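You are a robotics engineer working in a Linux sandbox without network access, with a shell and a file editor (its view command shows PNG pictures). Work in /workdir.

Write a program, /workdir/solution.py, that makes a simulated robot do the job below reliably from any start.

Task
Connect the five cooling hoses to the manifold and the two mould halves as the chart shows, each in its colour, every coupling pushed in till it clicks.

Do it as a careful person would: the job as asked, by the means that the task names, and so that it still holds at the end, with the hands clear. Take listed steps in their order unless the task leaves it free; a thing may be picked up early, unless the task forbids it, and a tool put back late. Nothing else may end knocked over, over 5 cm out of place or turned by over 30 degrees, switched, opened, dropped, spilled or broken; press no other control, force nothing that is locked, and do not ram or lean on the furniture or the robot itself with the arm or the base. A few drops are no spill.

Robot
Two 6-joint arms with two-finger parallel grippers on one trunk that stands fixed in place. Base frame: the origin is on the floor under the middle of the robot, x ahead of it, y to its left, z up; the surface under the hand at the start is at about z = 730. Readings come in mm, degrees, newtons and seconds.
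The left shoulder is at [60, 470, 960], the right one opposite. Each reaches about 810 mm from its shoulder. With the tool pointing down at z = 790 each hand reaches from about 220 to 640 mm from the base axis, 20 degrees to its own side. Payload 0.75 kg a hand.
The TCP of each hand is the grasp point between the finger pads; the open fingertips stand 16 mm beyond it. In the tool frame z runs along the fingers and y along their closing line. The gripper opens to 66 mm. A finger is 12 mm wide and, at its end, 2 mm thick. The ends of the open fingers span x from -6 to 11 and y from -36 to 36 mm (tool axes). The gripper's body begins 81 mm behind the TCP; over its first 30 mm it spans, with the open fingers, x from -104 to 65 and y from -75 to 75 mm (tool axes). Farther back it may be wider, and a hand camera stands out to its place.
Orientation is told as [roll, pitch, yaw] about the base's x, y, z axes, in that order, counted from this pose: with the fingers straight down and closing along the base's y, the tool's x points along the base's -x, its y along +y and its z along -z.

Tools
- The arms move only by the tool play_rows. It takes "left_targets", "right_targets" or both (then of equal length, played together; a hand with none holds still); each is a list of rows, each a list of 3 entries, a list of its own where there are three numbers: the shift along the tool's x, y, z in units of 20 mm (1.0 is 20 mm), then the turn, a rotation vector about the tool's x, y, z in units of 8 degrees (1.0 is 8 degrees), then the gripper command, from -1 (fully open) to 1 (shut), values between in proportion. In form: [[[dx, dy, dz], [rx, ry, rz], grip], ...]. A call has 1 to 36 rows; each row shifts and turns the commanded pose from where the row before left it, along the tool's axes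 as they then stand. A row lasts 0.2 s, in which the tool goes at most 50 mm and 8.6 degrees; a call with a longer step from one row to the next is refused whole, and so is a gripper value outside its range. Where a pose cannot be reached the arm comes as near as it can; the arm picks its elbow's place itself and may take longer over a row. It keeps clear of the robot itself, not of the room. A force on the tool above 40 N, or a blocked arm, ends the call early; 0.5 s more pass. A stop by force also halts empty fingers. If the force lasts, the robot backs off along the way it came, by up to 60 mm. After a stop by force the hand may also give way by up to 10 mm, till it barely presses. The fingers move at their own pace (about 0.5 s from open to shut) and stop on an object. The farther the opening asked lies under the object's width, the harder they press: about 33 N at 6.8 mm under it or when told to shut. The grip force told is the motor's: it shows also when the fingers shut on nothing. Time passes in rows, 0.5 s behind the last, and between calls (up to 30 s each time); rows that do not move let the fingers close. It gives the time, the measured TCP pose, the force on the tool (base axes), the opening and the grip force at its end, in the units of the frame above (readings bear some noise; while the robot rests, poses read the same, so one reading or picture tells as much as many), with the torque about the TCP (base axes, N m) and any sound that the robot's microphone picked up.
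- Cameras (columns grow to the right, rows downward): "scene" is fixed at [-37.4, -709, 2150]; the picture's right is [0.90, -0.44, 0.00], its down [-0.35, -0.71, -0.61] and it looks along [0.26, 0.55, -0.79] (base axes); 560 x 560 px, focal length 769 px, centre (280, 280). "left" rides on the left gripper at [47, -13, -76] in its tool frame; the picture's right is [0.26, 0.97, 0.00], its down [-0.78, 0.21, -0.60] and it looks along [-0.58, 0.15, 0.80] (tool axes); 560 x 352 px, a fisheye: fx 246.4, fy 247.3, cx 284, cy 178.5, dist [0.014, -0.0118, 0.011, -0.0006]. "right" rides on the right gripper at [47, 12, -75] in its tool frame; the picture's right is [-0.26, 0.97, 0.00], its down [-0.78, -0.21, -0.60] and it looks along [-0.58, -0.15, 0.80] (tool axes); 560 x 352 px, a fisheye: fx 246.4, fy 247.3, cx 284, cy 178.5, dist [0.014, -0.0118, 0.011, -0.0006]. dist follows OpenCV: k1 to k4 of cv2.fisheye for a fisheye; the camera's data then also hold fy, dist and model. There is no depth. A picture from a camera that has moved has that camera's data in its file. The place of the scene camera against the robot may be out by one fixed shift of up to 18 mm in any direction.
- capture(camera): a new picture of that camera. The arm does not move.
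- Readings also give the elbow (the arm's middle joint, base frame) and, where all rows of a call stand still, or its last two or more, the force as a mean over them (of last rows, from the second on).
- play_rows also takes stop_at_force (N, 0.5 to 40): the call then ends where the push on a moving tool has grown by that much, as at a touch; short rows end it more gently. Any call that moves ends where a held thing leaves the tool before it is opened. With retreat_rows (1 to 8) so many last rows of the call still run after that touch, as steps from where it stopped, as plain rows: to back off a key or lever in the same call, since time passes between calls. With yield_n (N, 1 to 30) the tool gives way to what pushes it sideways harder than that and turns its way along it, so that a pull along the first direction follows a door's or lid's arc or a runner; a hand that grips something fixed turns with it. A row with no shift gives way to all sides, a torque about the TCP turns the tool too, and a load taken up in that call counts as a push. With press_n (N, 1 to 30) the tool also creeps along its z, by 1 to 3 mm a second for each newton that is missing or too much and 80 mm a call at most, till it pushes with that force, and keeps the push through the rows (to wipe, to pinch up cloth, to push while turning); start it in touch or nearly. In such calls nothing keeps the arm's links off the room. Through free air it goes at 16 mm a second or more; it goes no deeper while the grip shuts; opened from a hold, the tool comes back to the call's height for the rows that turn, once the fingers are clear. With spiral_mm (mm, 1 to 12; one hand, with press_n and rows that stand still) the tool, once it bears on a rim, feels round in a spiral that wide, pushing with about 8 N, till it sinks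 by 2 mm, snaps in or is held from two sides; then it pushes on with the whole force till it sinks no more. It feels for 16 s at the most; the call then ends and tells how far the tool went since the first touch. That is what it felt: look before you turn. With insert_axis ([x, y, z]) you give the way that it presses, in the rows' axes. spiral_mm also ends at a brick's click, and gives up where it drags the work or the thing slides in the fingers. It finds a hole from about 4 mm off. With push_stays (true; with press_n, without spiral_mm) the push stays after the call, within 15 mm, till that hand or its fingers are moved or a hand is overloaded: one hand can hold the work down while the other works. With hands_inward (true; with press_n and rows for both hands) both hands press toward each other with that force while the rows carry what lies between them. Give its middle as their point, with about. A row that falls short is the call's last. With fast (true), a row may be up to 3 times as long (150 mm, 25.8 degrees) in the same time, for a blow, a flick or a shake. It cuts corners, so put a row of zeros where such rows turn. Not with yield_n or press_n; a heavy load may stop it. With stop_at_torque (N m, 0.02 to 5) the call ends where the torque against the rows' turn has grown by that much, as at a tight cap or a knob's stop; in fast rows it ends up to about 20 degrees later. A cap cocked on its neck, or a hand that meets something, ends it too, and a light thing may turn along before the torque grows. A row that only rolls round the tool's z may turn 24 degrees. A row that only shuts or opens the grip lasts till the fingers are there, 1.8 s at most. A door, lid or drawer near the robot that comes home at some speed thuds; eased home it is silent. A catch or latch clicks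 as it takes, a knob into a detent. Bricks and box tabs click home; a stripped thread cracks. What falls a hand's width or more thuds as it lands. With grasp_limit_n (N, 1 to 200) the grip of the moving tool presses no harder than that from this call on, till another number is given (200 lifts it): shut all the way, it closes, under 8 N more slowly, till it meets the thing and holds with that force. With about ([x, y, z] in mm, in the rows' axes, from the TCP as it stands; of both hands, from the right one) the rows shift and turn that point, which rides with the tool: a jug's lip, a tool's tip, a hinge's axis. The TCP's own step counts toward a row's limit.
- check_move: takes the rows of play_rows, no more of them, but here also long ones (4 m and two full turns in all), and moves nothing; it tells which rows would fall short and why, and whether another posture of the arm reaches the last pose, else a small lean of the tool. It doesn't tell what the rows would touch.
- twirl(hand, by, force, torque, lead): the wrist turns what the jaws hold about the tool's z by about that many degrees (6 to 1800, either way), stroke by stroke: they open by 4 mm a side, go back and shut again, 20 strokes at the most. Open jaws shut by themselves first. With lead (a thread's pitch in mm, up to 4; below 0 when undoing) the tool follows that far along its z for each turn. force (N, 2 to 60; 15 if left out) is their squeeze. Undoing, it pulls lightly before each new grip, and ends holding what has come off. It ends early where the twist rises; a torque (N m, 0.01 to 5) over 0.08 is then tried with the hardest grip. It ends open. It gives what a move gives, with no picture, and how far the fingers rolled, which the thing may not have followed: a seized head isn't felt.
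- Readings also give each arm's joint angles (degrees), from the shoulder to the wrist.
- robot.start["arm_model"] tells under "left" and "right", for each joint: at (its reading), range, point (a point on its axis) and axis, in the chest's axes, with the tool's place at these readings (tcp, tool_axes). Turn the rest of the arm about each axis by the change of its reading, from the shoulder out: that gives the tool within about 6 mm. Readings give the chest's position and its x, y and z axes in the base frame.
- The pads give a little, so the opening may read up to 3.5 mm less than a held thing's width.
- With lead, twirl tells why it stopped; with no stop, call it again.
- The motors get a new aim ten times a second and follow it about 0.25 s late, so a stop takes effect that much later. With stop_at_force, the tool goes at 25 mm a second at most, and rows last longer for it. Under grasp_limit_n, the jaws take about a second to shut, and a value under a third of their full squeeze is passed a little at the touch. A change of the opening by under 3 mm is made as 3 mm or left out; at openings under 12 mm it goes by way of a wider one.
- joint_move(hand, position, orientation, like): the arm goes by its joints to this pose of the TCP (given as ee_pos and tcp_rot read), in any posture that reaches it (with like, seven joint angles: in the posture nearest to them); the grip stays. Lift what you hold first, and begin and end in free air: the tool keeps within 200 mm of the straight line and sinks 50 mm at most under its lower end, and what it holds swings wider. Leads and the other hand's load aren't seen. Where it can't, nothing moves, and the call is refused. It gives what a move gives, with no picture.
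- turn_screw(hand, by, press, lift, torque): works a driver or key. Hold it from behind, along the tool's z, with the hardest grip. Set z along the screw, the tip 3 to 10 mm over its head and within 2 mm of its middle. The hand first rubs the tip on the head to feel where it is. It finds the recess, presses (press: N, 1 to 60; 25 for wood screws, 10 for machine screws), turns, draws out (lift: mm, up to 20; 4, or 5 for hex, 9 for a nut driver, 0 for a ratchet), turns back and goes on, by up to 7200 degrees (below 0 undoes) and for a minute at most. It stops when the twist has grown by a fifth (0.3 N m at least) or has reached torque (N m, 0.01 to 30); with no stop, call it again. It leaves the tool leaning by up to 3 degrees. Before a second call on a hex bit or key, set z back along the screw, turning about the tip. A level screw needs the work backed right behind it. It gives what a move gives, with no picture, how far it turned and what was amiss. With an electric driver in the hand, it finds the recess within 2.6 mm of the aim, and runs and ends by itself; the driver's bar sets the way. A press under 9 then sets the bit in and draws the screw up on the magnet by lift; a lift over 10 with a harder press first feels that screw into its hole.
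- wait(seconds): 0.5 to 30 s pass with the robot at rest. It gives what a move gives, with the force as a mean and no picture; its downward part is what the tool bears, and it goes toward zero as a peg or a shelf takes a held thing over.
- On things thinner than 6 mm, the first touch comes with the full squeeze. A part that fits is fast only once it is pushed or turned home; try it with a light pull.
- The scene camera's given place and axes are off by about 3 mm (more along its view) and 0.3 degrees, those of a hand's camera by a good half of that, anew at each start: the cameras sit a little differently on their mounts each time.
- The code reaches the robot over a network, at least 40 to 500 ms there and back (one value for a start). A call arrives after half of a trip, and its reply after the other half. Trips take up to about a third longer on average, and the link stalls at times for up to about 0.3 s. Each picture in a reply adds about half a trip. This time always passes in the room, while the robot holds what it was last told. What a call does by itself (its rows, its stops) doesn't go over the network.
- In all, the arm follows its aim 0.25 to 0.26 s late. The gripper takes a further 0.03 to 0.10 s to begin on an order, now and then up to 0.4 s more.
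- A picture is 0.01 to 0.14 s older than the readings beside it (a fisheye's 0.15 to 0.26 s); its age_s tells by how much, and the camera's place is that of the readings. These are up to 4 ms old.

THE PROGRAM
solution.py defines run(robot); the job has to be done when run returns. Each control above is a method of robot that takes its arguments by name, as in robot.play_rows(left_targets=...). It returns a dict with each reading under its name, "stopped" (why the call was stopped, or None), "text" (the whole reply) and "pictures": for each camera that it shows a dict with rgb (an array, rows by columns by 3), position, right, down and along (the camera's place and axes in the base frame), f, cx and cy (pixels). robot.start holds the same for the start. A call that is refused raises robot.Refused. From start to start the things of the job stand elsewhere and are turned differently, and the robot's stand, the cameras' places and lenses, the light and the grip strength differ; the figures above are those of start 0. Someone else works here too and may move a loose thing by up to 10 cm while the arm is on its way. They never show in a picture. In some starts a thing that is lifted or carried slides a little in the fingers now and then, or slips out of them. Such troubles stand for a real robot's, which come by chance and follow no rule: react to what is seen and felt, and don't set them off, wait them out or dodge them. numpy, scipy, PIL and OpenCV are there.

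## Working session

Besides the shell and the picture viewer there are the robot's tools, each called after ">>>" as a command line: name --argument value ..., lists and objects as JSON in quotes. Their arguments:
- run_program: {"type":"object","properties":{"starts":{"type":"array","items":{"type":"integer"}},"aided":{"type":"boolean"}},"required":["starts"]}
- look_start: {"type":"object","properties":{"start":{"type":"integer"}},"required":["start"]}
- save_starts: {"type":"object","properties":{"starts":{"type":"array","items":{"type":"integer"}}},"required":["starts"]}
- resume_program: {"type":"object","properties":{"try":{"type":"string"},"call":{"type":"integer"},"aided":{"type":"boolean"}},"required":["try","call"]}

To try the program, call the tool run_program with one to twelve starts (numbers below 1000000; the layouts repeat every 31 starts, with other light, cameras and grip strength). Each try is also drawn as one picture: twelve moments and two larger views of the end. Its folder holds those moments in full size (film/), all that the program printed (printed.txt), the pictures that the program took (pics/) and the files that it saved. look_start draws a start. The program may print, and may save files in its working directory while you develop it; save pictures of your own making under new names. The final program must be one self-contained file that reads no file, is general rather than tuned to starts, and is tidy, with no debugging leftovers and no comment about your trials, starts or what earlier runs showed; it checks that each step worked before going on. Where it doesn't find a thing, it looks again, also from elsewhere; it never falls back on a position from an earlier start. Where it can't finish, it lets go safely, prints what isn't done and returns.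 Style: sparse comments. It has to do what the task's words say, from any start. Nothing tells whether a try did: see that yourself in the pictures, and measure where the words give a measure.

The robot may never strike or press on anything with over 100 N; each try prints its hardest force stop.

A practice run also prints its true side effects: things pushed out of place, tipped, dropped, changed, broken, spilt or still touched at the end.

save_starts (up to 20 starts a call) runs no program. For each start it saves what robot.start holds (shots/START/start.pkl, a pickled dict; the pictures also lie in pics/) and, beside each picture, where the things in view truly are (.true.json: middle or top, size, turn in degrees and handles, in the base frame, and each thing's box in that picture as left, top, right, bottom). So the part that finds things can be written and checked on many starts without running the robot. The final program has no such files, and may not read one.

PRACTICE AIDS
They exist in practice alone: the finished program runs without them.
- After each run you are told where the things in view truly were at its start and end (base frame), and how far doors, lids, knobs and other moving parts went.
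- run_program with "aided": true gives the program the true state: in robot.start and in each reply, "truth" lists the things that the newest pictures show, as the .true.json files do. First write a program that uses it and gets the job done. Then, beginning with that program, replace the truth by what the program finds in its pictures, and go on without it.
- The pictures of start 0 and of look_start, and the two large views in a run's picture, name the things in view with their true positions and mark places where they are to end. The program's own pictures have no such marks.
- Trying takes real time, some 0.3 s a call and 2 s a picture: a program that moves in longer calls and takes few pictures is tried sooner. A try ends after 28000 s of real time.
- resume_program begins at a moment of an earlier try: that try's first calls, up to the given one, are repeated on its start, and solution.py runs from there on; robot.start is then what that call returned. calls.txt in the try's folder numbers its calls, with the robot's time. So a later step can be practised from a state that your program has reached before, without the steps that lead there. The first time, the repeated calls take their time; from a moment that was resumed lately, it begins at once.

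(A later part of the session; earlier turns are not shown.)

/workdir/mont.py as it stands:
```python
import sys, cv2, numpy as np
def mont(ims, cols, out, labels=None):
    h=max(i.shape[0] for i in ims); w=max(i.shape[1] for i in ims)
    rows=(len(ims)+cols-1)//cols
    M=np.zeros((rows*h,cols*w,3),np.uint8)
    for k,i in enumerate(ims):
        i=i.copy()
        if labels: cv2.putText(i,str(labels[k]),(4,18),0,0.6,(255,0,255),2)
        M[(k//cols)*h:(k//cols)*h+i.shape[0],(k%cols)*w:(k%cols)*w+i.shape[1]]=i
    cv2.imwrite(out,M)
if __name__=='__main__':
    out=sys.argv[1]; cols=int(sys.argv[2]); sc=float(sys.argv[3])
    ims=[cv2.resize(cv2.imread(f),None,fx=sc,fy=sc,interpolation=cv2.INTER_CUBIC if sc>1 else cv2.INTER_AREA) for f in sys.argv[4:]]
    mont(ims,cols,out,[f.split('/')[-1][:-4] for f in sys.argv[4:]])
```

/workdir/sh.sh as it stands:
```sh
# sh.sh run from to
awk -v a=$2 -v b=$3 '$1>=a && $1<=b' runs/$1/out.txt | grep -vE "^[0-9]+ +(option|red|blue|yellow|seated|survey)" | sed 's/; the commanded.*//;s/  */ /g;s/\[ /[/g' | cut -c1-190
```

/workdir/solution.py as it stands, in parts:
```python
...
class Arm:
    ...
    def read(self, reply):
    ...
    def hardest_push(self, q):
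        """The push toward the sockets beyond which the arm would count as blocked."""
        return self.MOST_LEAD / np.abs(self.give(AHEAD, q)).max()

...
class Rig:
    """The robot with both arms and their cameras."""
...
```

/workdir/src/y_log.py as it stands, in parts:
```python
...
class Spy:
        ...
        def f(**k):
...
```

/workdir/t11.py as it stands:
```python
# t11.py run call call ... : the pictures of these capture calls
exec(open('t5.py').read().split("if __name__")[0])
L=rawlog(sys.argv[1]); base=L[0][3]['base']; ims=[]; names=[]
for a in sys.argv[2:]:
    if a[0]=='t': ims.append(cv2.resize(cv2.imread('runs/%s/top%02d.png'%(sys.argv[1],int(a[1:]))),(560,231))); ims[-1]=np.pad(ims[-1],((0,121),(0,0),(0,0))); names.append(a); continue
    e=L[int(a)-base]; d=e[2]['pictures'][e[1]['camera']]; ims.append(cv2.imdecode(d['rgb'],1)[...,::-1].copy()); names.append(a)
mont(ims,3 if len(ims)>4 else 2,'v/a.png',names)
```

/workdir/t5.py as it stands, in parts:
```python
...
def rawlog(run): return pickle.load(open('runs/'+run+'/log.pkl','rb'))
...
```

```bash
cd /workdir && cat > st2.py <<'E'
import re,sys
for r in sys.argv[1:]:
    print('==',r); cur=''
    for l in open('runs/%s/out.txt'%r):
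        w=l.split()
        if len(w)<2: continue
        nums=lambda s:[float(x) for x in re.findall(r'-?\d+\.?\d*',s)]
        if w[1]=='PLUG':
            if cur: print(cur)
            cur='%s %s %s %s:'%(w[0],w[2][0],w[3],w[4][0])
        elif w[1]=='touch': cur+=' |T'
        elif w[1]=='push':
            n=nums(l)[1:]
            if n[0]>=14: cur+=' %d:%.1f(%.0f,%.0f|%.0f)'%(*n[:4],-n[4])
        elif w[1]=='ferrule': cur+='\n        F%.0f'%float(w[2])
        elif 'snap' in l: cur+=' SNAP'
    print(cur)
E
python3 st2.py 019_start1 019_start7 020_start24 020_start0; python3 t11.py 020_start0 365 367
```

```text
== 019_start1
26 b 2 l: |T 16:10.0(0,1|25) SNAP 19:13.8(0,2|19)
65 b C l: |T 16:6.5(-1,-1|24) 19:6.7(-1,-1|27) 22:7.7(-1,-1|31) 24:8.3(-1,-1|29)
        F9 16:-11.6(-3,-1|20) SNAP 20:-7.0(-2,-0|23)
118 r B l: |T 16:10.8(1,1|24) SNAP 19:14.7(1,2|22)
160 r 3 l: |T |T 16:10.7(-0,1|23) SNAP 19:14.9(-0,2|20)
214 b A l: |T |T SNAP 16:15.4(0,0|23)
268 b 1 l: |T |T 16:11.3(0,1|24) SNAP 19:15.9(0,1|26)
321 r F r: |T 16:11.5(2,0|22) 19:12.1(1,1|24) 22:14.8(1,2|27) SNAP 24:19.7(2,2|28)
367 r 4 l:
384 r 4 l:
401 r 4 l: |T |T 16:3.9(-0,-1|27) 19:4.4(-1,-0|25) 22:7.5(-0,1|28) SNAP 24:13.1(-1,3|25)
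458 y E l: |T SNAP 16:13.9(-2,3|20)
500 y D l: |T 16:9.5(-2,0|26) 19:10.8(-2,1|27) 22:12.8(-1,2|29) SNAP 24:19.3(-0,3|29)
== 019_start7
26 r B l: |T 16:8.3(-1,1|24) 19:9.2(-1,1|29) 22:10.0(-1,1|31) 24:10.6(-1,1|33)
        F5 16:-9.5(-1,-4|18) SNAP 20:-4.9(-1,-1|22)
78 r 3 l: |T 16:8.2(-2,1|24) 19:9.0(-2,1|24) 22:9.3(-3,1|29) 24:10.0(-3,2|30)
        F8 16:-10.4(-2,-1|21) SNAP 20:-6.5(-2,1|18)
132 b A l: |T 16:10.8(-1,-1|26) SNAP 19:14.6(-0,1|26)
173 b 1 l: |T 16:10.0(-1,1|22) 19:10.3(-1,1|25) 22:11.0(-1,1|28) SNAP 24:14.7(-1,2|27)
216 r F r: |T 16:9.0(2,1|21) 19:9.7(2,1|24) SNAP 22:15.2(2,1|25)
290 r 4 l: |T 16:9.6(-2,2|23) 19:10.0(-2,2|28) 22:10.4(-2,1|28) 24:11.2(-2,2|27)
        F8 16:-9.8(-1,-5|21) SNAP 20:-5.6(-2,-3|22)
341 b 2 l:
368 b C r: |T SNAP 16:15.1(2,1|22)
407 b 2 l: |T 16:11.0(-1,0|25) SNAP 19:15.1(-1,1|25)
450 y E l:
483 y E r: |T 16:9.9(1,-1|21) 19:10.1(1,-1|26) 22:10.2(2,-1|30) 24:10.5(2,-1|32)
        F9 16:-6.2(0,-2|20) 20:-5.4(-0,-1|21) SNAP 23:-1.2(-0,1|23)
536 y D r: |T 16:11.8(2,0|23) 19:12.0(2,0|24) 22:12.5(2,0|27) 24:14.5(2,1|25)
        F10 16:1.2(2,0|21) 20:1.6(2,1|24) 23:1.8(3,1|28) 26:2.0(3,1|27) 28:2.4(3,1|30) 30:2.7(3,1|29)
602 y D r:
712 y D r: |T 16:9.8(3,1|24) 19:10.6(3,2|26) SNAP 22:14.7(2,2|25)
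== 020_start24
28 y D l: |T 14:6.4(-0,3|12) |T 14:4.0(-3,-0|13) 17:5.3(-3,0|18) 20:5.8(-3,-0|24) SNAP 23:10.4(-2,2|21)
87 y E r: |T 14:9.8(1,1|17) 17:10.0(1,0|20) 20:10.5(1,-0|16) 23:10.7(1,-0|12)
138 r 3 l: |T 14:8.3(-2,2|17) 17:9.2(-2,2|18) 20:9.7(-2,3|24) 23:10.3(-3,3|26)
        F9 SNAP 16:7.8(-3,4|18)
194 r B l: |T 14:8.5(-1,1|19) 17:9.5(-2,1|22) 20:10.1(-2,1|21) 23:10.7(-2,1|29)
        F5 16:-0.9(-0,-2|17) 20:-0.4(0,-1|24) 23:0.5(-0,-1|25) SNAP 26:5.7(-1,1|23)
251 r F r: |T 14:8.8(2,1|21) 17:9.5(2,1|22) SNAP 20:14.0(2,2|22)
297 r 4 l: |T |T |T 14:9.7(-0,-0|16) 17:10.8(-1,-0|22) SNAP 20:14.8(-1,-0|21)
368 b 2 l: |T 14:9.1(-2,0|18) 17:10.0(-2,1|23) 20:11.3(-2,0|25) 23:14.1(-2,1|21)
        F8 16:-0.1(-1,2|17) 20:0.1(-1,2|22) 23:0.6(-2,2|24) 26:1.4(-2,3|28) 28:2.6(-3,3|26) 30:4.1(-3,4|26)
443 b C r: |T 14:10.1(2,1|21) 17:10.6(2,1|19) SNAP 20:15.4(2,1|16)
490 b 2 l: |T 14:4.6(-1,-0|14) |T 14:5.6(-1,2|12) 17:7.0(-1,1|12) 20:7.2(-1,1|14) 23:7.4(-1,1|13)
555 b A l: |T |T 14:9.1(0,2|18) 17:10.3(0,2|20) 20:12.7(-0,3|22) 23:17.6(-1,4|23)
        F9 SNAP 16:6.7(-1,2|13)
657 b 1 l: |T 14:9.6(-1,1|18) 17:10.2(-1,1|21) 20:11.2(-1,1|23) SNAP 23:15.3(-1,1|22)
        F6 16:3.6(-1,2|17) SNAP 20:8.2(-1,4|16)
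== 020_start0
62 r B l: |T 14:9.0(-1,1|19) 17:9.4(-1,1|23) 20:10.4(-1,1|25) 23:11.2(-1,2|27)
        F9 16:2.1(0,2|19) SNAP 20:6.2(1,4|19)
151 r 3 l: |T 14:7.2(-0,3|17) 17:7.2(-0,3|14) 20:7.3(-0,3|17) 23:7.3(-1,3|17)
234 y D l: |T 14:8.9(-2,0|20) 17:10.6(-2,-0|21) 20:11.1(-2,-0|24) 23:13.2(-2,-0|20)
        F6 SNAP 16:2.7(0,3|18)
288 y E l: |T |T 14:8.5(-0,4|20) 17:10.5(-2,3|14) 20:11.5(-2,3|17) SNAP 23:15.8(-1,4|18)
346 r 4 l: |T 14:9.9(-1,1|19) 17:10.7(-1,1|24) 20:11.8(-1,1|26) 23:14.6(-1,2|26)
        F8 16:0.2(1,1|17) 20:0.9(1,2|23) 23:1.4(1,3|26) 26:1.6(0,3|26) 28:1.7(0,3|26) 30:3.3(0,3|29)
        F0
428 r F r:
```

```bash
cd /workdir && ls runs/020_start0 runs/020_start0/film | head -40; sed -n 1,12p runs/020_start0/calls.txt | cut -c1-200; sed -n 372,395p runs/020_start0/calls.txt | cut -c1-260; cat src/c_cal.py
```

```text
runs/020_start0:
calls.txt
film
film.png
log.pkl
out.txt
pics
printed.txt
solution.py
top01.png
top02.png
top03.png
top04.png
top05.png
top06.png
top07.png
top08.png
top09.png
top10.png
top11.png
top12.png
top13.png
top14.png
top15.png
top16.png
top17.png
top18.png
top19.png

runs/020_start0/film:
00_0s.png
01_52s.png
02_75s.png
03_132s.png
04_166s.png
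05_252s.png
06_328s.png
07_476s.png
08_588s.png
09_810s.png
1 3.3 s play_rows
2 3.5 s capture
3 6.4 s play_rows
4 6.6 s capture
5 7.0 s capture
6 9.9 s play_rows
7 10.1 s capture
8 10.5 s capture
9 13.8 s play_rows
10 14.0 s capture
11 14.3 s capture
12 17.3 s play_rows
372 687.1 s play_rows
373 689.4 s play_rows
374 691.7 s play_rows
375 694.0 s play_rows
376 696.3 s play_rows
377 698.6 s play_rows
378 699.9 s play_rows
379 701.3 s play_rows
380 703.4 s play_rows
381 704.4 s play_rows
382 705.7 s play_rows
383 708.0 s play_rows
384 710.3 s play_rows
385 712.6 s play_rows
386 714.9 s play_rows
387 717.2 s play_rows
388 719.6 s play_rows
389 721.9 s play_rows
390 723.2 s play_rows
391 724.3 s play_rows
392 725.4 s play_rows
393 728.2 s play_rows
394 729.3 s play_rows
395 730.6 s play_rows

# ---------------------------------------------------------------- where the arms truly are

class Calibration:
    """Kalman filter on the socket rings for the mould's place and each arm's errors.

    An arm has lasting joint offsets, offsets that fade as its posture changes, and a camera mount.
    """
    LASTING = np.radians([1, 1, 1, 2.5, 2.5, 4])
    FADING = np.radians([.2, .3, .3, .4, .4, .5])
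    MOUNT = np.r_[np.radians([.15] * 3), [1.2] * 3]
    RINGS = np.array(list(SOCKETS.values()))

    def __init__(self, chains):
        self.chains = chains
        self.x = np.zeros(40)
        self.x[2] = TABLE_HEIGHT
        self.P = np.diag(np.r_[60, 60, 4, np.radians(4), np.tile(np.r_[self.LASTING, self.FADING, self.MOUNT], 2)] ** 2)
        self.found = False
        self.seen_at = {side: chains[side].at for side in SIDES}
        self.sightings = dict.fromkeys(SIDES, 0)

    @staticmethod
    def part(side, which):
        first = 4 + 18 * SIDES.index(side) + 6 * which
        return np.arange(first, first + 6)

    def kept(self, side, q):
        return np.exp(-np.abs(q - self.seen_at[side]).max() / np.radians(20))

    def offsets(self, side, q, x=None):
        x = self.x if x is None else x
        return x[self.part(side, 0)] + x[self.part(side, 1)] * self.kept(side, q)

    def to_base(self, p, R):
        turn = rot(UP * self.x[3])
        return p @ turn.T + self.x[:3], turn @ R

    def tool(self, side, q, x=None):
        x = self.x if x is None else x
        p, R = self.chains[side].fk(q + self.offsets(side, q, x))
        turn = rot(UP * x[3])
        return (p - x[:3]) @ turn, turn.T @ R

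    def place(self, view, side, q, x=None):
        x = self.x if x is None else x
        p, R = view.tool = self.tool(side, q, x)
        mount = x[self.part(side, 2)]
        view.p, view.R = p + R @ (view.mount[0] + mount[3:]), R @ rot(mount[:3]) @ view.mount[1]
        return view

    def observe(self, view, side, q, taken):
        """Learns from the rings of the empty sockets in a picture and places it. Gives the sockets seen."""
        fading, keep = self.part(side, 1), .9 * self.kept(side, q)
        self.x[fading] *= keep
        self.P[fading] *= keep
        self.P[:, fading] *= keep
        self.P[fading, fading] += (1 - keep ** 2) * self.FADING ** 2
        self.seen_at[side] = q
        rings, pairs = view.rings(), {}
        if self.found or self._first_guess(self.place(view, side, q), rings):
            x = self.x
            for _ in range(4):
                pixels, H = self._linearise(view, side, q, x)
                pixels = pixels + H @ (self.x - x)
                pairs = self._match(view, rings, pixels, H, taken)
                if not pairs:
                    break
                H = H[list(pairs)].reshape(-1, len(x))
                gain = self.P @ H.T @ np.linalg.inv(H @ self.P @ H.T + np.eye(len(H)) * .7 ** 2)
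                x = self.x + gain @ np.ravel([rings[i][0] - pixels[j] for j, i in pairs.items()])
            if pairs:
                self.x, self.P = x, self.P - gain @ H @ self.P
                self.P = (self.P + self.P.T) / 2
                self.found = True
                self.sightings[side] += len(pairs) > 1
        self.place(view, side, q)
        return [list(SOCKETS)[j] for j in pairs]

    def _first_guess(self, view, rings):
        """Places the mould roughly by two rings on the same half of the manifold."""
        for a, b in combinations(rings, 2):
            if a[2] == b[2] != 'grey':
                p, q = view.on_level(np.array([a[0], b[0]]), SOCKET_HEIGHT)
                if abs(abs(p[1] - q[1]) - 44) < 14 and abs(p[0] - q[0]) < 20:
                    self.x[:2] += ((p + q) / 2 - self.RINGS[SOCKET_PAINT.index(a[2])] + 22 * LEFT)[:2]
                    return True
        return False

    def _linearise(self, view, side, q, x):
        H = np.zeros((len(self.RINGS), 2, len(x)))
        pixels = self.place(view, side, q, x).project(self.RINGS)
        for i in np.r_[0:4, self.part(side, 0), self.part(side, 2)]:
            H[..., i] = (self.place(view, side, q, x + 1e-4 * np.eye(len(x))[i]).project(self.RINGS) - pixels) / 1e-4
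        H[..., self.part(side, 1)] = H[..., self.part(side, 0)]
        self.place(view, side, q, x)
        return pixels, H

    def _match(self, view, rings, pixels, H, taken):
        """The jointly most likely pairing of sockets with rings, if it is clearly the best."""
        size = 2 * RING_RADIUS * view.f[0] / norm(self.RINGS - view.p)
        allowed = [(j, i) for j, socket in enumerate(SOCKETS) for i, ring in enumerate(rings)
                   if socket not in taken and ring[2] == SOCKET_PAINT[j] and .75 < ring[1] / size[j] < 1.45]
        H = H.reshape(-1, len(self.x))
        options = {}
        for seed in allowed:
            mean, cov = pixels.ravel().copy(), H @ self.P @ H.T + np.eye(len(H)) * .8 ** 2
            pairs, gain, left = {}, 0., [seed]
            while left:
                misses = [rings[i][0] - mean[2 * j:2 * j + 2] for j, i in left]
                spreads = [cov[2 * j:2 * j + 2, 2 * j:2 * j + 2] for j, _ in left]
                costs = [miss @ np.linalg.solve(S, miss) for miss, S in zip(misses, spreads)]
                n = int(np.argmin(costs))
                if costs[n] > 20:
                    break
                j, pairs[left[n][0]] = left[n]
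                gain += 11 - costs[n] / 2 - np.log(np.linalg.det(spreads[n])) / 2
                K = cov[:, 2 * j:2 * j + 2] @ np.linalg.inv(spreads[n])
                mean, cov = mean + K @ misses[n], cov - K @ cov[2 * j:2 * j + 2]
                left = [(j, i) for j, i in allowed if j not in pairs and i not in pairs.values()]
            options[frozenset(pairs.items())] = gain
        ranked = sorted(options, key=options.get, reverse=True)
        if not ranked or options[ranked[0]] < 5:
            return {}
        rivals = [options[other] for other in ranked[1:] if not other & ranked[0]]
        return {} if rivals and rivals[0] > options[ranked[0]] - 4 else dict(ranked[0])
```

```bash
cd /workdir && grep -l "press_n" runs/*/solution.py; ls runs; cat t5.py dev.py | head -80; python3 - <<'E'
exec(open('t5.py').read().split("if __name__")[0])
for run,calls in (('020_start0',range(372,390)),('020_start24',range(395,413))):
    L=rawlog(run); st=L[0][2]
    class R: start=st
    rig=Rig(R)
    for c in calls:
        e=L[c]
        if e[0]=='capture': continue
        vars(rig.calibration).update(e[3]['cal']); a=rig.arms[0]; a.read(e[2]); m=e[3]['arms']['left']
        print(c,'hard %.1f'%a.hardest_push(a.q),'lead',np.degrees(m['aim']-a.q),'sag',np.degrees(m['sag']),a.force,'q',np.degrees(a.q).round(), a.opening, e[2]['left_finger_force'])
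E
```

```text
runs/016_start7/solution.py
runs/017_start7/solution.py
003_start1
004_start3
004_start4
004_start7
005_start1
006_start1
007_start1
008_start1
009_start4
010_start1
011_start0
011_start22
011_start7
012_start22
012_start7
013_start1
013_start7
014_start1
015_start0
015_start15
015_start22
015_start7
016_start7
017_start7
018_start7
019_start1
019_start7
020_start0
020_start24
exec(open('dev.py').read())
import re
def rawlog(run): return pickle.load(open('runs/'+run+'/log.pkl','rb'))
def view_at(L,i):
    """View of log entry i, placed with the calibration that the run had after it."""
    st=L[0][2]; cal=Calibration({h:Chain(st['arm_model'][h],np.array(st['chest position'])) for h in SIDES})
    vars(cal).update(L[min(i+1,len(L)-1)][3]['cal'])
    j=i
    while L[j][0]=='capture': j-=1
    side=L[i][1]['camera']; a=Arm(side,cal,L[j][2]); d=dict(L[i][2]['pictures'][side]); d['rgb']=cv2.imdecode(d['rgb'],1)
    v=View(d,a.told,a.opening); v.rgb=d['rgb']; v.side=side; v.truth=L[i][2].get('truth'); v.cal=cal; v.arm=a
    return cal.place(v,side,a.q).mind_blocks()
if __name__=='__main__':
  D=[]
  for run in sys.argv[1:]:
    L=rawlog(run); base=L[0][3]['base']; colour='red'; socket='B'
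    for l in open('runs/%s/out.txt'%run):
        w=l.split()
        if len(w)>2 and w[1]=='PLUG': colour,socket=w[2],w[3]
        if len(w)>2 and w[1]=='held':
            n=[float(x) for x in re.findall(r'-?\d+\.?\d*',l)]; i=int(w[0])-base
            j=i
            while L[j][0]=='capture': j-=1
            D.append(dict(run=run,call=int(w[0]),colour=colour,socket=socket,taken=np.array(n[4:7]),pitch=round(n[8]),L=[(L[0][0],L[0][1],{k:v for k,v in L[0][2].items() if k!='pictures'},L[0][3]),L[j],L[i],(0,0,0,L[min(i+1,len(L)-1)][3])]))
    print(run,len(D))
  pickle.dump(D,open('/tmp/held.pkl','wb'))
import glob,pickle,sys,time
for f in sorted(glob.glob('/workdir/src/[a-w]_*.py')): exec(compile(open(f).read(),f,'exec'))
from mont import mont
np.set_printoptions(linewidth=200,suppress=True,precision=1)
def told(o,h): return np.array(o[h+'_ee_pos']),Rotation.from_euler('xyz',o[h+'_tcp_rot'],degrees=True).as_matrix()@TOOL_DOWN
def old_views(run):
    L=pickle.load(open(run+'/log.pkl','rb')); st=L[0][2]
    K={h:Chain(st['arm_model'][h],np.array(st['chest position'])) for h in SIDES}; cal=Calibration(K); out=[]
    for e in L:
        n,k,o=e[:3]
        if n!='capture': last=o; continue
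        h=k['camera']
        if h=='scene': continue
        q=K[h].ik(*told(last,h),np.radians(np.array(last[h+'_joint angles'])[JOINTS]))
        v=View(o['pictures'][h],told(last,h),last[h+'_gripper_width']); v.rgb=o['pictures'][h]['rgb']; v.side=h; v.q=q; v.truth=o.get('truth')
        v.before=cal.place(v,h,q).project(cal.RINGS)
        v.seen=cal.observe(v,h,q); out.append(v)
    return cal,out
def overlay(v):
    im=v.rgb[...,::-1].copy(); cs,_=cv2.findContours(v.free.astype(np.uint8),cv2.RETR_LIST,cv2.CHAIN_APPROX_NONE); cv2.drawContours(im,cs,-1,(0,255,0),1)
    for m,s,p in v.rings(): cv2.circle(im,tuple(np.int32(m+.5)),int(s/2+3),dict(grey=(255,255,255),red=(0,0,255),blue=(255,0,0))[p],1)
    for n,u in zip(SOCKETS,v.project(Calibration.RINGS)): cv2.circle(im,tuple(np.int32(u+.5)),1,(0,255,0) if n in v.seen else (255,0,255),-1)
    return im
def mapim(v):
    return np.clip(v.maps@np.array([[0,0,255],[255,60,0],[0,255,255]],np.float32),0,255).astype(np.uint8)
def load(run):
    L=pickle.load(open((run if '/' in run else 'runs/'+run)+'/log.pkl','rb'))
    for n,k,o,m in L:
        if n=='capture':
            for d in o['pictures'].values(): d['rgb']=cv2.imdecode(d['rgb'],1)
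    return L
def views(run,upto=10**9):
    L=load(run); st=L[0][2]
    cal=Calibration({h:Chain(st['arm_model'][h],np.array(st['chest position'])) for h in SIDES}); arms={h:Arm(h,cal,st) for h in SIDES}; out=[]
    base=L[0][3].get('base',0)
    if L[0][3].get('cal'): vars(cal).update(L[0][3]['cal'])
    for i,(n,k,o,m) in enumerate(L[:upto]):
        if n!='capture':
            for a in arms.values(): a.read(o)
            continue
        a=arms[k['camera']]; d=o['pictures'][a.side]
        v=View(d,a.told,a.opening); v.rgb=d['rgb']; v.side=a.side; v.q=a.q; v.truth=o.get('truth'); v.call=i+base; v.meta=m; v.tag=m['tag']; v.lean=m['arms'][a.side]['lean']
        v.before=cal.place(v,a.side,a.q).project(cal.RINGS); v.plugged=m.get('job',{}).get('plugged',set()); v.sockets=v.seen=cal.observe(v,a.side,a.q,v.plugged); out.append(v)
    return cal,out
def topview(sv,hoses=(),k=3):
    g=np.moveaxis(np.maximum(sv.grid[...,0],.0),0,-1)
    im=np.clip(g@np.array([[0,0,255],[255,60,0],[0,255,255]],np.float32),0,255).astype(np.uint8)
    im=cv2.resize(im[::-1,::-1],None,fx=k,fy=k)
    px=lambda p: np.int32((np.array(sv.SHAPE[:2])-.5-(p[...,:2]-sv.LOW[:2])/3)*k)[...,::-1]
    for h in hoses:
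        col=dict(red=(180,180,255),blue=(255,220,150),yellow=(255,255,255))[h.colour]
        cv2.polylines(im,[px(h.line)],False,col,1)
        for a in h.ends: cv2.arrowedLine(im,tuple(px(a.at(-24))),tuple(px(a.at(24))),(255,0,255),1)
    return im
372 hard 30.7 lead [-2.4 -0.9 -1.6 -0.8 -0.   0.4] sag [-0.8 -0.2 -0.9 -0.1  0.  -0.1] [-8.4  2.5 -3.7] q [ 45.  43.  82. -16.  38.  54.] 14.4 33.1
373 hard 30.7 lead [-3.3 -0.9 -2.1 -0.9 -0.1  0.2] sag [-0.8 -0.2 -0.9 -0.1  0.  -0.1] [-11.7   2.2  -3.5] q [ 45.  43.  81. -16.  38.  54.] 14.4 33.1
374 hard 30.7 lead [-4.2 -1.  -2.1 -1.6 -0.7  0.4] sag [-0.8 -0.2 -0.9 -0.1  0.  -0.1] [-18.9   5.4  -2.3] q [ 45.  43.  80. -16.  39.  53.] 14.4 32.7
375 hard 30.7 lead [-5.1 -1.  -2.5 -1.7 -0.9 -0.2] sag [-0.8 -0.2 -0.9 -0.1  0.  -0.1] [-24.3   5.8  -0.4] q [ 45.  43.  80. -16.  39.  53.] 14.4 33.5
376 hard 30.7 lead [-5.8 -1.2 -2.6 -1.9 -1.3 -0.1] sag [-0.8 -0.2 -0.9 -0.1  0.  -0.1] [-26.2   7.1  -5.1] q [ 45.  43.  80. -16.  39.  53.] 14.4 33.0
377 hard 30.7 lead [-6.4 -1.4 -2.5 -2.2 -1.4 -0.2] sag [-0.8 -0.2 -0.9 -0.1  0.  -0.1] [-25.9   5.   -3.9] q [ 45.  44.  79. -16.  39.  53.] 14.4 33.3
378 hard 30.7 lead [-1.  -0.7 -0.9 -0.2 -0.4 -0. ] sag [-0.8 -0.2 -0.9 -0.1  0.  -0.1] [-9.4  6.8  1.2] q [ 45.  44.  79. -16.  40.  53.] 14.4 33.3
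379 hard 30.6 lead [-0.7 -0.7 -0.4  0.2  0.2  0.1] sag [-0.8 -0.2 -0.9 -0.1  0.  -0.1] [-4.8  4.4  1. ] q [ 44.  44.  78. -16.  39.  53.] 23.6 0.1
380 hard 30.8 lead [-0.2 -1.6  0.3  0.2  0.   0.3] sag [-0.8 -0.2 -0.9 -0.1  0.  -0.1] [ 5.4 -6.  -3.7] q [ 46.  42.  83. -17.  37.  57.] 23.6 0.1
381 hard 30.7 lead [-0.1 -1.5  0.2  0.1  0.1  0.1] sag [-0.4 -1.1  0.   0.3  0.   0.2] [ 6.5 -6.4 -3.3] q [ 46.  41.  85. -16.  36.  57.] 23.6 0.0
382 hard 30.7 lead [-0.2 -1.4  0.1  0.2 -0.   0.2] sag [-0.4 -1.  -0.1  0.1  0.1  0. ] [ 4.5 -3.5  0.5] q [ 46.  41.  85. -16.  37.  57.] 8.4 32.5
383 hard 30.8 lead [-2.9 -1.4 -1.7 -0.9 -0.2 -0. ] sag [-0.4 -1.  -0.1  0.1  0.1  0. ] [-8.3 -0.2 -1.7] q [ 46.  41.  85. -17.  37.  57.] 8.4 33.2
384 hard 30.8 lead [-4.3 -1.6 -2.  -1.3 -0.7 -0.4] sag [-0.4 -1.  -0.1  0.1  0.1  0. ] [-17.2   1.8  -2.6] q [ 46.  41.  84. -17.  37.  57.] 8.4 32.8
385 hard 30.7 lead [-5.2 -1.6 -2.1 -1.8 -1.1 -0. ] sag [-0.4 -1.  -0.1  0.1  0.1  0. ] [-22.9   4.5  -3.5] q [ 46.  41.  84. -17.  37.  57.] 8.4 32.4
386 hard 30.7 lead [-5.9 -1.6 -2.5 -2.  -1.1 -0.1] sag [-0.4 -1.  -0.1  0.1  0.1  0. ] [-25.5   5.2  -4.8] q [ 46.  41.  84. -18.  37.  56.] 8.4 33.5
387 hard 30.7 lead [-6.7 -1.7 -2.7 -2.  -1.2 -0.2] sag [-0.4 -1.  -0.1  0.1  0.1  0. ] [-25.7   3.   -5.5] q [ 47.  41.  84. -18.  37.  56.] 8.4 33.3
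388 hard 30.7 lead [-7.2 -1.8 -2.8 -2.3 -1.3 -0. ] sag [-0.4 -1.  -0.1  0.1  0.1  0. ] [-26.1   2.2  -4.8] q [ 47.  41.  84. -18.  37.  56.] 8.6 32.7
389 hard 30.7 lead [-7.5 -1.9 -2.6 -2.4 -1.5 -0.2] sag [-0.4 -1.  -0.1  0.1  0.1  0. ] [-29.2   5.   -5.3] q [ 46.  42.  84. -18.  37.  56.] 8.8 33.3
395 hard 39.9 lead [-1.3 -1.2 -0.2 -0.7 -1.1 -0. ] sag [-0.1 -0.4  0.1  0.3 -0.2 -0.2] [-11.2   4.5  -3.1] q [ 44.  32. 101. -25.  38.  56.] 14.4 33.3
396 hard 39.9 lead [-2.  -1.2 -0.7 -0.8 -0.9 -0.2] sag [-0.1 -0.4  0.1  0.3 -0.2 -0.2] [-14.8   5.   -4.7] q [ 44.  32. 101. -26.  37.  56.] 14.4 33.4
397 hard 39.9 lead [-3.  -1.3 -1.1 -1.5 -1.4  0.1] sag [-0.1 -0.4  0.1  0.3 -0.2 -0.2] [-18.2   4.9  -1.9] q [ 44.  33. 100. -25.  38.  55.] 14.4 33.0
398 hard 39.9 lead [-3.5 -1.4 -1.4 -1.8 -1.5  0. ] sag [-0.1 -0.4  0.1  0.3 -0.2 -0.2] [-22.8   6.2  -2. ] q [ 44.  33. 100. -26.  38.  55.] 14.4 32.9
399 hard 39.9 lead [-4.  -1.5 -1.6 -2.  -1.4  0.2] sag [-0.1 -0.4  0.1  0.3 -0.2 -0.2] [-24.8   6.6  -2.6] q [ 44.  33. 100. -26.  38.  55.] 14.4 33.0
400 hard 39.9 lead [-4.5 -1.7 -1.7 -2.  -1.5 -0.2] sag [-0.1 -0.4  0.1  0.3 -0.2 -0.2] [-21.3   0.5  -5.3] q [ 44.  33. 100. -26.  38.  55.] 14.4 33.2
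401 hard 40.0 lead [-0.2 -0.9 -0.2  0.2 -0.3  0. ] sag [-0.1 -0.4  0.1  0.3 -0.2 -0.2] [-5.4  3.  -2. ] q [ 44.  33. 100. -26.  38.  55.] 14.4 32.7
402 hard 39.6 lead [-0.2 -0.8  0.4 -0.1 -0.4  0.2] sag [-0.1 -0.4  0.1  0.3 -0.2 -0.2] [-2.4  1.2 -0.7] q [ 44.  33.  99. -26.  38.  55.] 22.5 0.2
403 hard 40.4 lead [ 0.2 -1.4  0.9  0.4 -0.4  0.2] sag [-0.1 -0.4  0.1  0.3 -0.2 -0.2] [ 4.5 -5.  -2.8] q [ 45.  31. 105. -27.  36.  59.] 22.5 0.1
404 hard 40.3 lead [ 0.3 -1.3  0.6  0.7  0.2  0.2] sag [ 0.  -0.9  0.6  0.5 -0.4  0.1] [ 5.9 -5.1 -2.8] q [ 45.  30. 105. -27.  35.  59.] 22.5 0.1
405 hard 40.2 lead [ 0.2 -1.3  0.6  0.4  0.2  0.1] sag [ 0.1 -0.8  0.3  0.6  0.2  0.1] [ 5.3 -2.9 -0.2] q [ 45.  30. 105. -27.  35.  59.] 8.1 33.4
406 hard 40.3 lead [-2.1 -1.4 -0.9 -0.8 -0.4  0.3] sag [ 0.1 -0.8  0.3  0.6  0.2  0.1] [-9.8  0.  -0.8] q [ 45.  30. 105. -27.  36.  59.] 8.1 33.1
407 hard 40.2 lead [-3.3 -1.5 -1.3 -1.1 -0.8 -0.3] sag [ 0.1 -0.8  0.3  0.6  0.2  0.1] [-17.3  -0.3  -4.3] q [ 46.  30. 105. -27.  36.  59.] 8.1 33.3
408 hard 40.2 lead [-4.  -1.6 -1.5 -1.6 -1.1  0. ] sag [ 0.1 -0.8  0.3  0.6  0.2  0.1] [-21.9   2.9  -4.3] q [ 46.  30. 105. -27.  36.  59.] 8.4 32.8
409 hard 40.1 lead [-4.6 -1.7 -1.7 -1.9 -1.1 -0.1] sag [ 0.1 -0.8  0.3  0.6  0.2  0.1] [-23.8   3.3  -3.9] q [ 46.  30. 105. -28.  36.  59.] 8.4 32.8
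410 hard 40.1 lead [-5.2 -1.9 -1.7 -2.2 -1.6 -0.1] sag [ 0.1 -0.8  0.3  0.6  0.2  0.1] [-28.2   4.6  -2.1] q [ 46.  31. 104. -28.  37.  59.] 8.4 32.9
411 hard 40.0 lead [-5.6 -1.9 -1.8 -2.5 -1.6  0.1] sag [ 0.1 -0.8  0.3  0.6  0.2  0.1] [-26.3   0.9  -2.8] q [ 46.  31. 104. -28.  36.  59.] 8.7 33.0
412 hard 40.0 lead [-5.9 -1.9 -2.1 -2.5 -1.4  0.1] sag [ 0.1 -0.8  0.3  0.6  0.2  0.1] [-26.5   2.1  -6.4] q [ 46.  31. 104. -28.  36.  58.] 9.0 33.1
```

```bash
cd /workdir && sh sh.sh 020_start24 690 760 | tail -40; grep -n "press_n" runs/016_start7/solution.py runs/017_start7/solution.py; cat src/z_e3.py src/z_e4.py | head -80; sh sh.sh 016_start7 0 2000 | tail -30;  sh sh.sh 017_start7 0 2000 | tail -40
```

```text
690 ** None snap
690 push 23 [15.3 -1.4 1. ] [-21.8 1.2 -7.1]
696 seats 1 [-13.3 -1. 0. ] 1.05 A [-13.2 0.2 -0.2] 1.05 B [-13.5 -1.1 -0.1] 1.06
699 seats 1 [-12.7 0.4 -0.1] 1.05 2 [-20.2 0.4 -0.1] 1.05 3 [-13.2 -1.1 0.1] 1.06 4 [-13. 0.4 0.1] 1.06
702 seats C [-12.1 1.2 -0.2] 1.05 D [-12. 1.4 0. ] 0.94 E [-12.6 -0.7 0.5] 1.06 F [-11.9 0.7 0.1] 1.06
702 RESEAT 2 [-20.2 -189.6 45.9] cpu 137
705 reseat 2 [-19.8 0.5 0.1] 0.5533359972333116 TRUE [-1.4 2.6 -3.1] tilt 94
708 ferrule 5.7 [0.4 -0.6 -0.7 0.2 -0.2 -0.3]
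709 push 10 [2.1 -1. 1. ] [-9.9 0.6 -2.6]
710 push 16 [3.6 -0.8 1.9] [-17.4 2.9 -3.3]
711 ** None snap
711 push 20 [8.2 -1.2 4.3] [-16.4 0. -2.3]
717 seats 1 [-13.2 -1. 0. ] 1.05 A [-13.3 0.3 -0.2] 1.05 B [-13.6 -1.2 -0.1] 1.06
720 seats 1 [-13. 0.2 -0.1] 1.05 2 [-13.1 0.2 -0.1] 1.05 3 [-13.5 -1.2 0.1] 1.06 4 [-13.2 0.4 0.1] 1.06
723 seats C [-11.9 1.4 -0.2] 1.05 D [-11.7 1.5 0.1] 0.94 E [-12.3 -0.6 0.5] 1.06 F [-11.6 0.7 0.1] 1.06
724 END True ['1', '2', '3', '4', 'A', 'B', 'C', 'D', 'E', 'F']
runs/016_start7/solution.py:1512:            r = rig.robot.play_rows(left_targets=arm.still(5), press_n=press, spiral_mm=6, insert_axis=(AHEAD @ tool_frame(arm.pose())[1]).tolist())
runs/017_start7/solution.py:1522:                    if builtin(P, 'ramp', press_n=f, spiral_mm=2): break
runs/017_start7/solution.py:1524:            if v == 1: builtin(P, 'V1', press_n=10, spiral_mm=2)
runs/017_start7/solution.py:1525:            if v == 2: builtin(P, 'V2', 15, press_n=10, yield_n=1)
runs/017_start7/solution.py:1526:            if v == 3: builtin(P, 'V3', 15, press_n=10)
def mkplug(rig, arm, socket, colour, centre, pitch=20):
    P = Plugging.__new__(Plugging); P.rig, P.arm, P.socket = rig, arm, socket
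    P.way = [plugging_pose(arm, socket, pitch)[0]]
    P.held = P.taken = Coupling(colour, np.array(centre, float), np.array([-np.cos(np.radians(pitch)), 0, np.sin(np.radians(pitch))]))
    P.tip_error = np.zeros(3)
    return P
def tru(P):
    o = P.rig.robot.capture(camera=P.arm.side)
    cs = [t for t in o['truth'] if t['name'] == P.held.colour + ' hose coupling']
    c = max(cs, key=lambda t: t['centre'][0] + 3 * t['centre'][2])
    h = min((np.array(p) for t in o['truth'] if t['name'] == P.held.colour + ' hose' for p in t['corners']), key=lambda p: norm(p - c['centre']))
    return 'TRUE %s tilt %s rear %s' % (np.array(c['centre']), c['tilt'], h - c['centre'])
def run(robot):
    job = begin(robot); rig = job.rig; arm = rig.arms[0]
    try:
        P = mkplug(rig, arm, 'B', 'red', (-3.6, .4, 15.6))
        pr('cal', rig.calibration.x[:4], tru(P))
        for across, press in (((0, 0), 10), ((0, 4), 10), ((0, -4), 10), ((4, 0), 10), ((-3, 3), 14), ((0, 0), 20), ((0, 0), 25)):
            for d in (-10, -6, -5): rig.move(arm, P.pose_for(d, *across))
            pr('before', across, P.tip(), arm.force, tru(P))
            t0 = STATE['reply']['clock']
            r = rig.robot.play_rows(left_targets=arm.still(5), press_n=press, spiral_mm=6, insert_axis=(AHEAD @ tool_frame(arm.pose())[1]).tolist())
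            arm.read(r)
            pr('after', press, P.tip(), arm.force, 'dt %.1f' % (r['clock'] - t0), tru(P)); pr(r['text'][:700])
            if r.get('heard'): break
            r = rig.robot.wait(seconds=1); arm.read(r); pr('wait', P.tip(), arm.force)
            arm.reset_aim()
            rig.move(arm, P.pose_for(-14, 0, 0), pace=4); pr('back', P.tip())
            rig.move(arm, P.pose_for(-16, 0, -6), pace=4); P.look()
    except Exception: pr(traceback.format_exc())
    finally: save()
def mkplug(rig, arm, socket, colour, centre, pitch=20):
    P = Plugging.__new__(Plugging); P.rig, P.arm, P.socket = rig, arm, socket
    P.way = [plugging_pose(arm, socket, pitch)[0]]
    P.held = P.taken = Coupling(colour, np.array(centre, float), np.array([-np.cos(np.radians(pitch)), 0, np.sin(np.radians(pitch))]))
    P.tip_error = np.zeros(3)
    return P
def tru(P):
    o = P.rig.robot.capture(camera=P.arm.side)
    cs = [t for t in o['truth'] if t['name'] == P.held.colour + ' hose coupling']
    c = max(cs, key=lambda t: t['centre'][0] + 3 * t['centre'][2])
    h = min((np.array(p) for t in o['truth'] if t['name'] == P.held.colour + ' hose' for p in t['corners']), key=lambda p: norm(p - c['centre']))
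    return 'TRUE %s tilt %s rear %s' % (np.array(c['centre']), c['tilt'], h - c['centre'])

def run(robot):
    job = begin(robot); rig = job.rig; arm = rig.arms[0]
    try:
        P = mkplug(rig, arm, 'B', 'red', (-3.6, .4, 15.6))
        for v, forces in enumerate(((4, 6, 8, 10), (4, 6, 8, 10), (4, 6, 8, 10, 12, 14, 16, 18, 20, 22, 24, 26))):
            for t in ((-9, 0, 2), (-5, 0, 1)): rig.move(arm, P.pose_for(*t))
            pr('before', v, P.tip(), arm.force, tru(P))
            rig.move(arm, P.pose_for(3, 0, -2), pace=2, free=False)
            pr('touch', P.tip(), arm.force, tru(P))
            for f in forces:
                p = P.pose_for(P.tip()[0], 0, -3)
                if v == 0: rig.move(arm, moved(p, AHEAD), free=False, force=f * AHEAD)
                else: rig.move(arm, *[moved(p, (1 + n / 6, y, z)) for n, (y, z) in enumerate(((0, 1.5), (0, -1.5), (0, 0), (1.5, 0), (-1.5, 0), (0, 0)))], free=False, force=f * AHEAD)
                pr('V', f, P.tip(), arm.force, tru(P))
                if rig.clicked: break
            if rig.clicked: break
            p = arm.pose()
            rig.move(arm, p, free=False); pr('relax', P.tip(), tru(P))
            rig.move(arm, moved(p, -24 * AHEAD), pace=4); pr('back', P.tip())
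            rig.move(arm, P.pose_for(-16, 0, -6), pace=4); P.look()
        rig.move(arm, arm.pose(), free=False); pr('relax', P.tip(), tru(P))
    except Exception: pr(traceback.format_exc())
    finally: save()
49 back [-13.8 1.3 -2.5]
51 held [-2.8 0.3 15.5] from [-3.6 0.4 15.6] ang [-0.1 19.8] m 1.06 ['B', '2', '3'] now [-15.2 -0.5 -3.8] TRUE [-9.3 0.6 1. ] tilt 92
55 before (0, 4) [-4.9 0.9 4.4] [-4.4 1.6 1.6] TRUE [478. 328. 782.] tilt 92 rear [-24. 0. -1.]
56 ** stopped in row 5 (left hand): it sank and bears again, or is held from two sides
57 after 10 [9.1 0.4 -3.4] [-2.6 0.9 2.1] dt 4.0 TRUE [492. 328. 775.] tilt 90 rear [-24. 0. 0.]
57 clock: 92.1
58 wait [9. 0.4 -3.4] [-2.1 2.6 1.5]
59 back [-13.1 0.9 -1.7]
61 held [-2.5 0.5 15.5] from [-3.6 0.4 15.6] ang [-0. 19.8] m 1.06 ['B', '2', '3'] now [-16. 0.1 -3.5] TRUE [-9.4 1.1 0.7] tilt 92
65 before (0, -4) [-4.4 0.2 -3.9] [-2.8 2.5 2.3] TRUE [478. 328. 774.] tilt 92 rear [-24. 0. -1.]
67 after 10 [2.4 -5.8 -13.9] [-12.9 -5.3 -3.9] dt 17.9 TRUE [483. 324. 766.] tilt 93 rear [-24. 1. -1.]
67 clock: 118.4
68 wait [2.4 -5.2 -13.7] [-14.1 -4.6 -4.4]
69 back [2.8 14.1 12.5]
71 held [-0.1 0.5 15.5] from [-3.6 0.4 15.6] ang [0.1 19.8] m 0.46 ['2'] now [-11.2 8.3 -2.1] TRUE [-9.2 0.5 1.7] tilt 98
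75 before (4, 0) [-3.6 3.5 1. ] [1.1 -0.5 0.5] TRUE [479. 331. 780.] tilt 97 rear [-24. 0. -3.]
76 ** stopped in row 5 (left hand): it sank and bears again, or is held from two sides
77 after 10 [7.3 0.7 -9.6] [-3.5 1.3 3.2] dt 18.9 TRUE [487. 329. 771.] tilt 101 rear [-23. 1. -4.]
77 clock: 146.8
78 wait [7. 0.7 -9.7] [-2.7 1.1 1.8]
79 back [-13. 0.6 -2. ]
81 held [4.3 0.4 15.5] from [-3.6 0.4 15.6] ang [0.3 19.9] m 0.24 ['B', '2', '3'] now [-18.8 0.2 -4.9] TRUE [-8.4 0.2 4. ] tilt 104
85 before (-3, 3) [-4.6 -3.3 3.4] [-4.9 2.8 1.4] TRUE [479. 324. 784.] tilt 104 rear [-24. 1. -6.]
86 ** stopped in row 5 (left hand): it sank and bears again, or is held from two sides
87 after 14 [13.4 -13.2 7. ] [-1.5 0.3 0.5] dt 17.8 TRUE [491. 314. 791.] tilt 148 rear [-12. 0. -20.]
87 clock: 173.0
88 wait [13.4 -13.1 7. ] [-1.1 0.9 0.6]
89 back [-13. 0.6 -0.6]
91 held [10.2 1.3 15.5] from [-3.6 0.4 15.6] ang [-0.2 19.8] m 0.15 ['3', '2'] now [-20.5 1. -6. ] TRUE [-8.7 -0. 7.2] tilt 146
91 Traceback (most recent call last):
43 before 3 [-4. -0.8 7.2] [-5. 2.3 2.1] TRUE [480. 327. 784.] tilt 92 rear [-24. 0. -1.]
45 touch [2.3 0.5 -3.9] [-8.3 2.5 4. ] TRUE [486. 328. 774.] tilt 93 rear [-24. 0. -1.]
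47 V3 {'press_n': 10} [4.7 0.4 -10.1] [-16.8 3.9 4.5] [-15.06, 3.34, 5.31] dt 3.7 TRUE [487. 328. 770.] tilt 103 rear [-23. 0. -5.]
47 
48 back [-5.6 2. -12.2]
50 held [-1.1 0.1 15.5] from [-3.6 0.4 15.6] ang [0.8 19.9] m 0.24 ['B', '2', '3'] now [-18.3 0.3 -6.6] TRUE [-7.3 0.3 3.7] tilt 105
53 before 2 [-4.2 -1. 6. ] [-5. 1.8 0.9] TRUE [481. 327. 786.] tilt 105 rear [-24. 0. -6.]
55 touch [-1. -1.2 -6.3] [-10.5 1.9 3.4] TRUE [483. 327. 774.] tilt 104 rear [-23. 1. -6.]
57 V2 {'press_n': 10, 'yield_n': 1} [2.4 -0. -11.3] [-17. 3.6 4.1] [-15.56, 3.51, 3.01] dt 3.7 TRUE [487. 328. 770.] tilt 103 rear [-24. 1. -5.]
57 
58 back [-9. 1. -12.6]
60 held [-1. 0.3 15.5] from [-3.6 0.4 15.6] ang [0.9 19.9] m 0.24 ['B', '2', '3'] now [-16.6 0.1 -5.5] TRUE [-7. 0.3 3.6] tilt 105
63 before 4 [-4. -1.1 6.1] [-5.5 2.4 2.4] TRUE [481. 326. 786.] tilt 105 rear [-24. 1. -6.]
65 touch [-1. -1.6 -3.8] [-11.8 2.5 3.8] TRUE [483. 326. 778.] tilt 108 rear [-22. 1. -8.]
67 V4 [-0.7 -1.9 -4. ] [-12.4 -0.2 -3.5] TRUE [483. 326. 778.] tilt 109 rear [-22. 1. -8.]
69 V4 [-0.8 -2.2 -4. ] [-12.3 -0.4 -3.5] TRUE [483. 326. 778.] tilt 109 rear [-22. 1. -8.]
71 V4 [-0.7 -2.7 -3.7] [-12.8 1.3 -3.4] TRUE [483. 325. 778.] tilt 109 rear [-22. 1. -8.]
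72 back [-22.3 0.4 -3.9]
74 held [-0.8 0.5 15.5] from [-3.6 0.4 15.6] ang [0.9 19.9] m 0.22 ['3', '2'] now [-17.6 -1.2 -4.4] TRUE [-7. 0.4 4.6] tilt 109
77 before 1 [-5. -1.2 6.5] [-5.7 0.8 1.4] TRUE [480. 326. 787.] tilt 110 rear [-23. 1. -8.]
79 touch [-0.9 -2.1 -4.8] [-12. 2.6 3.8] TRUE [483. 325. 777.] tilt 110 rear [-22. 1. -8.]
81 V1 {'press_n': 10, 'spiral_mm': 2} [3.2 -3.1 -6.7] [-17.8 1.2 1.2] [-15.56, 1.57, -0.18] dt 17.0 TRUE [486. 325. 779.] tilt 124 rear [-21. 1. -13.]
81 
82 back [-1.7 -0.3 1.4]
84 held [2.2 0.4 15.6] from [-3.6 0.4 15.6] ang [1. 19.9] m 0.16 ['3', '2'] now [-16.9 -4.8 -1.5] TRUE [-6.7 1. 7.8] tilt 128
84 Traceback (most recent call last):
```

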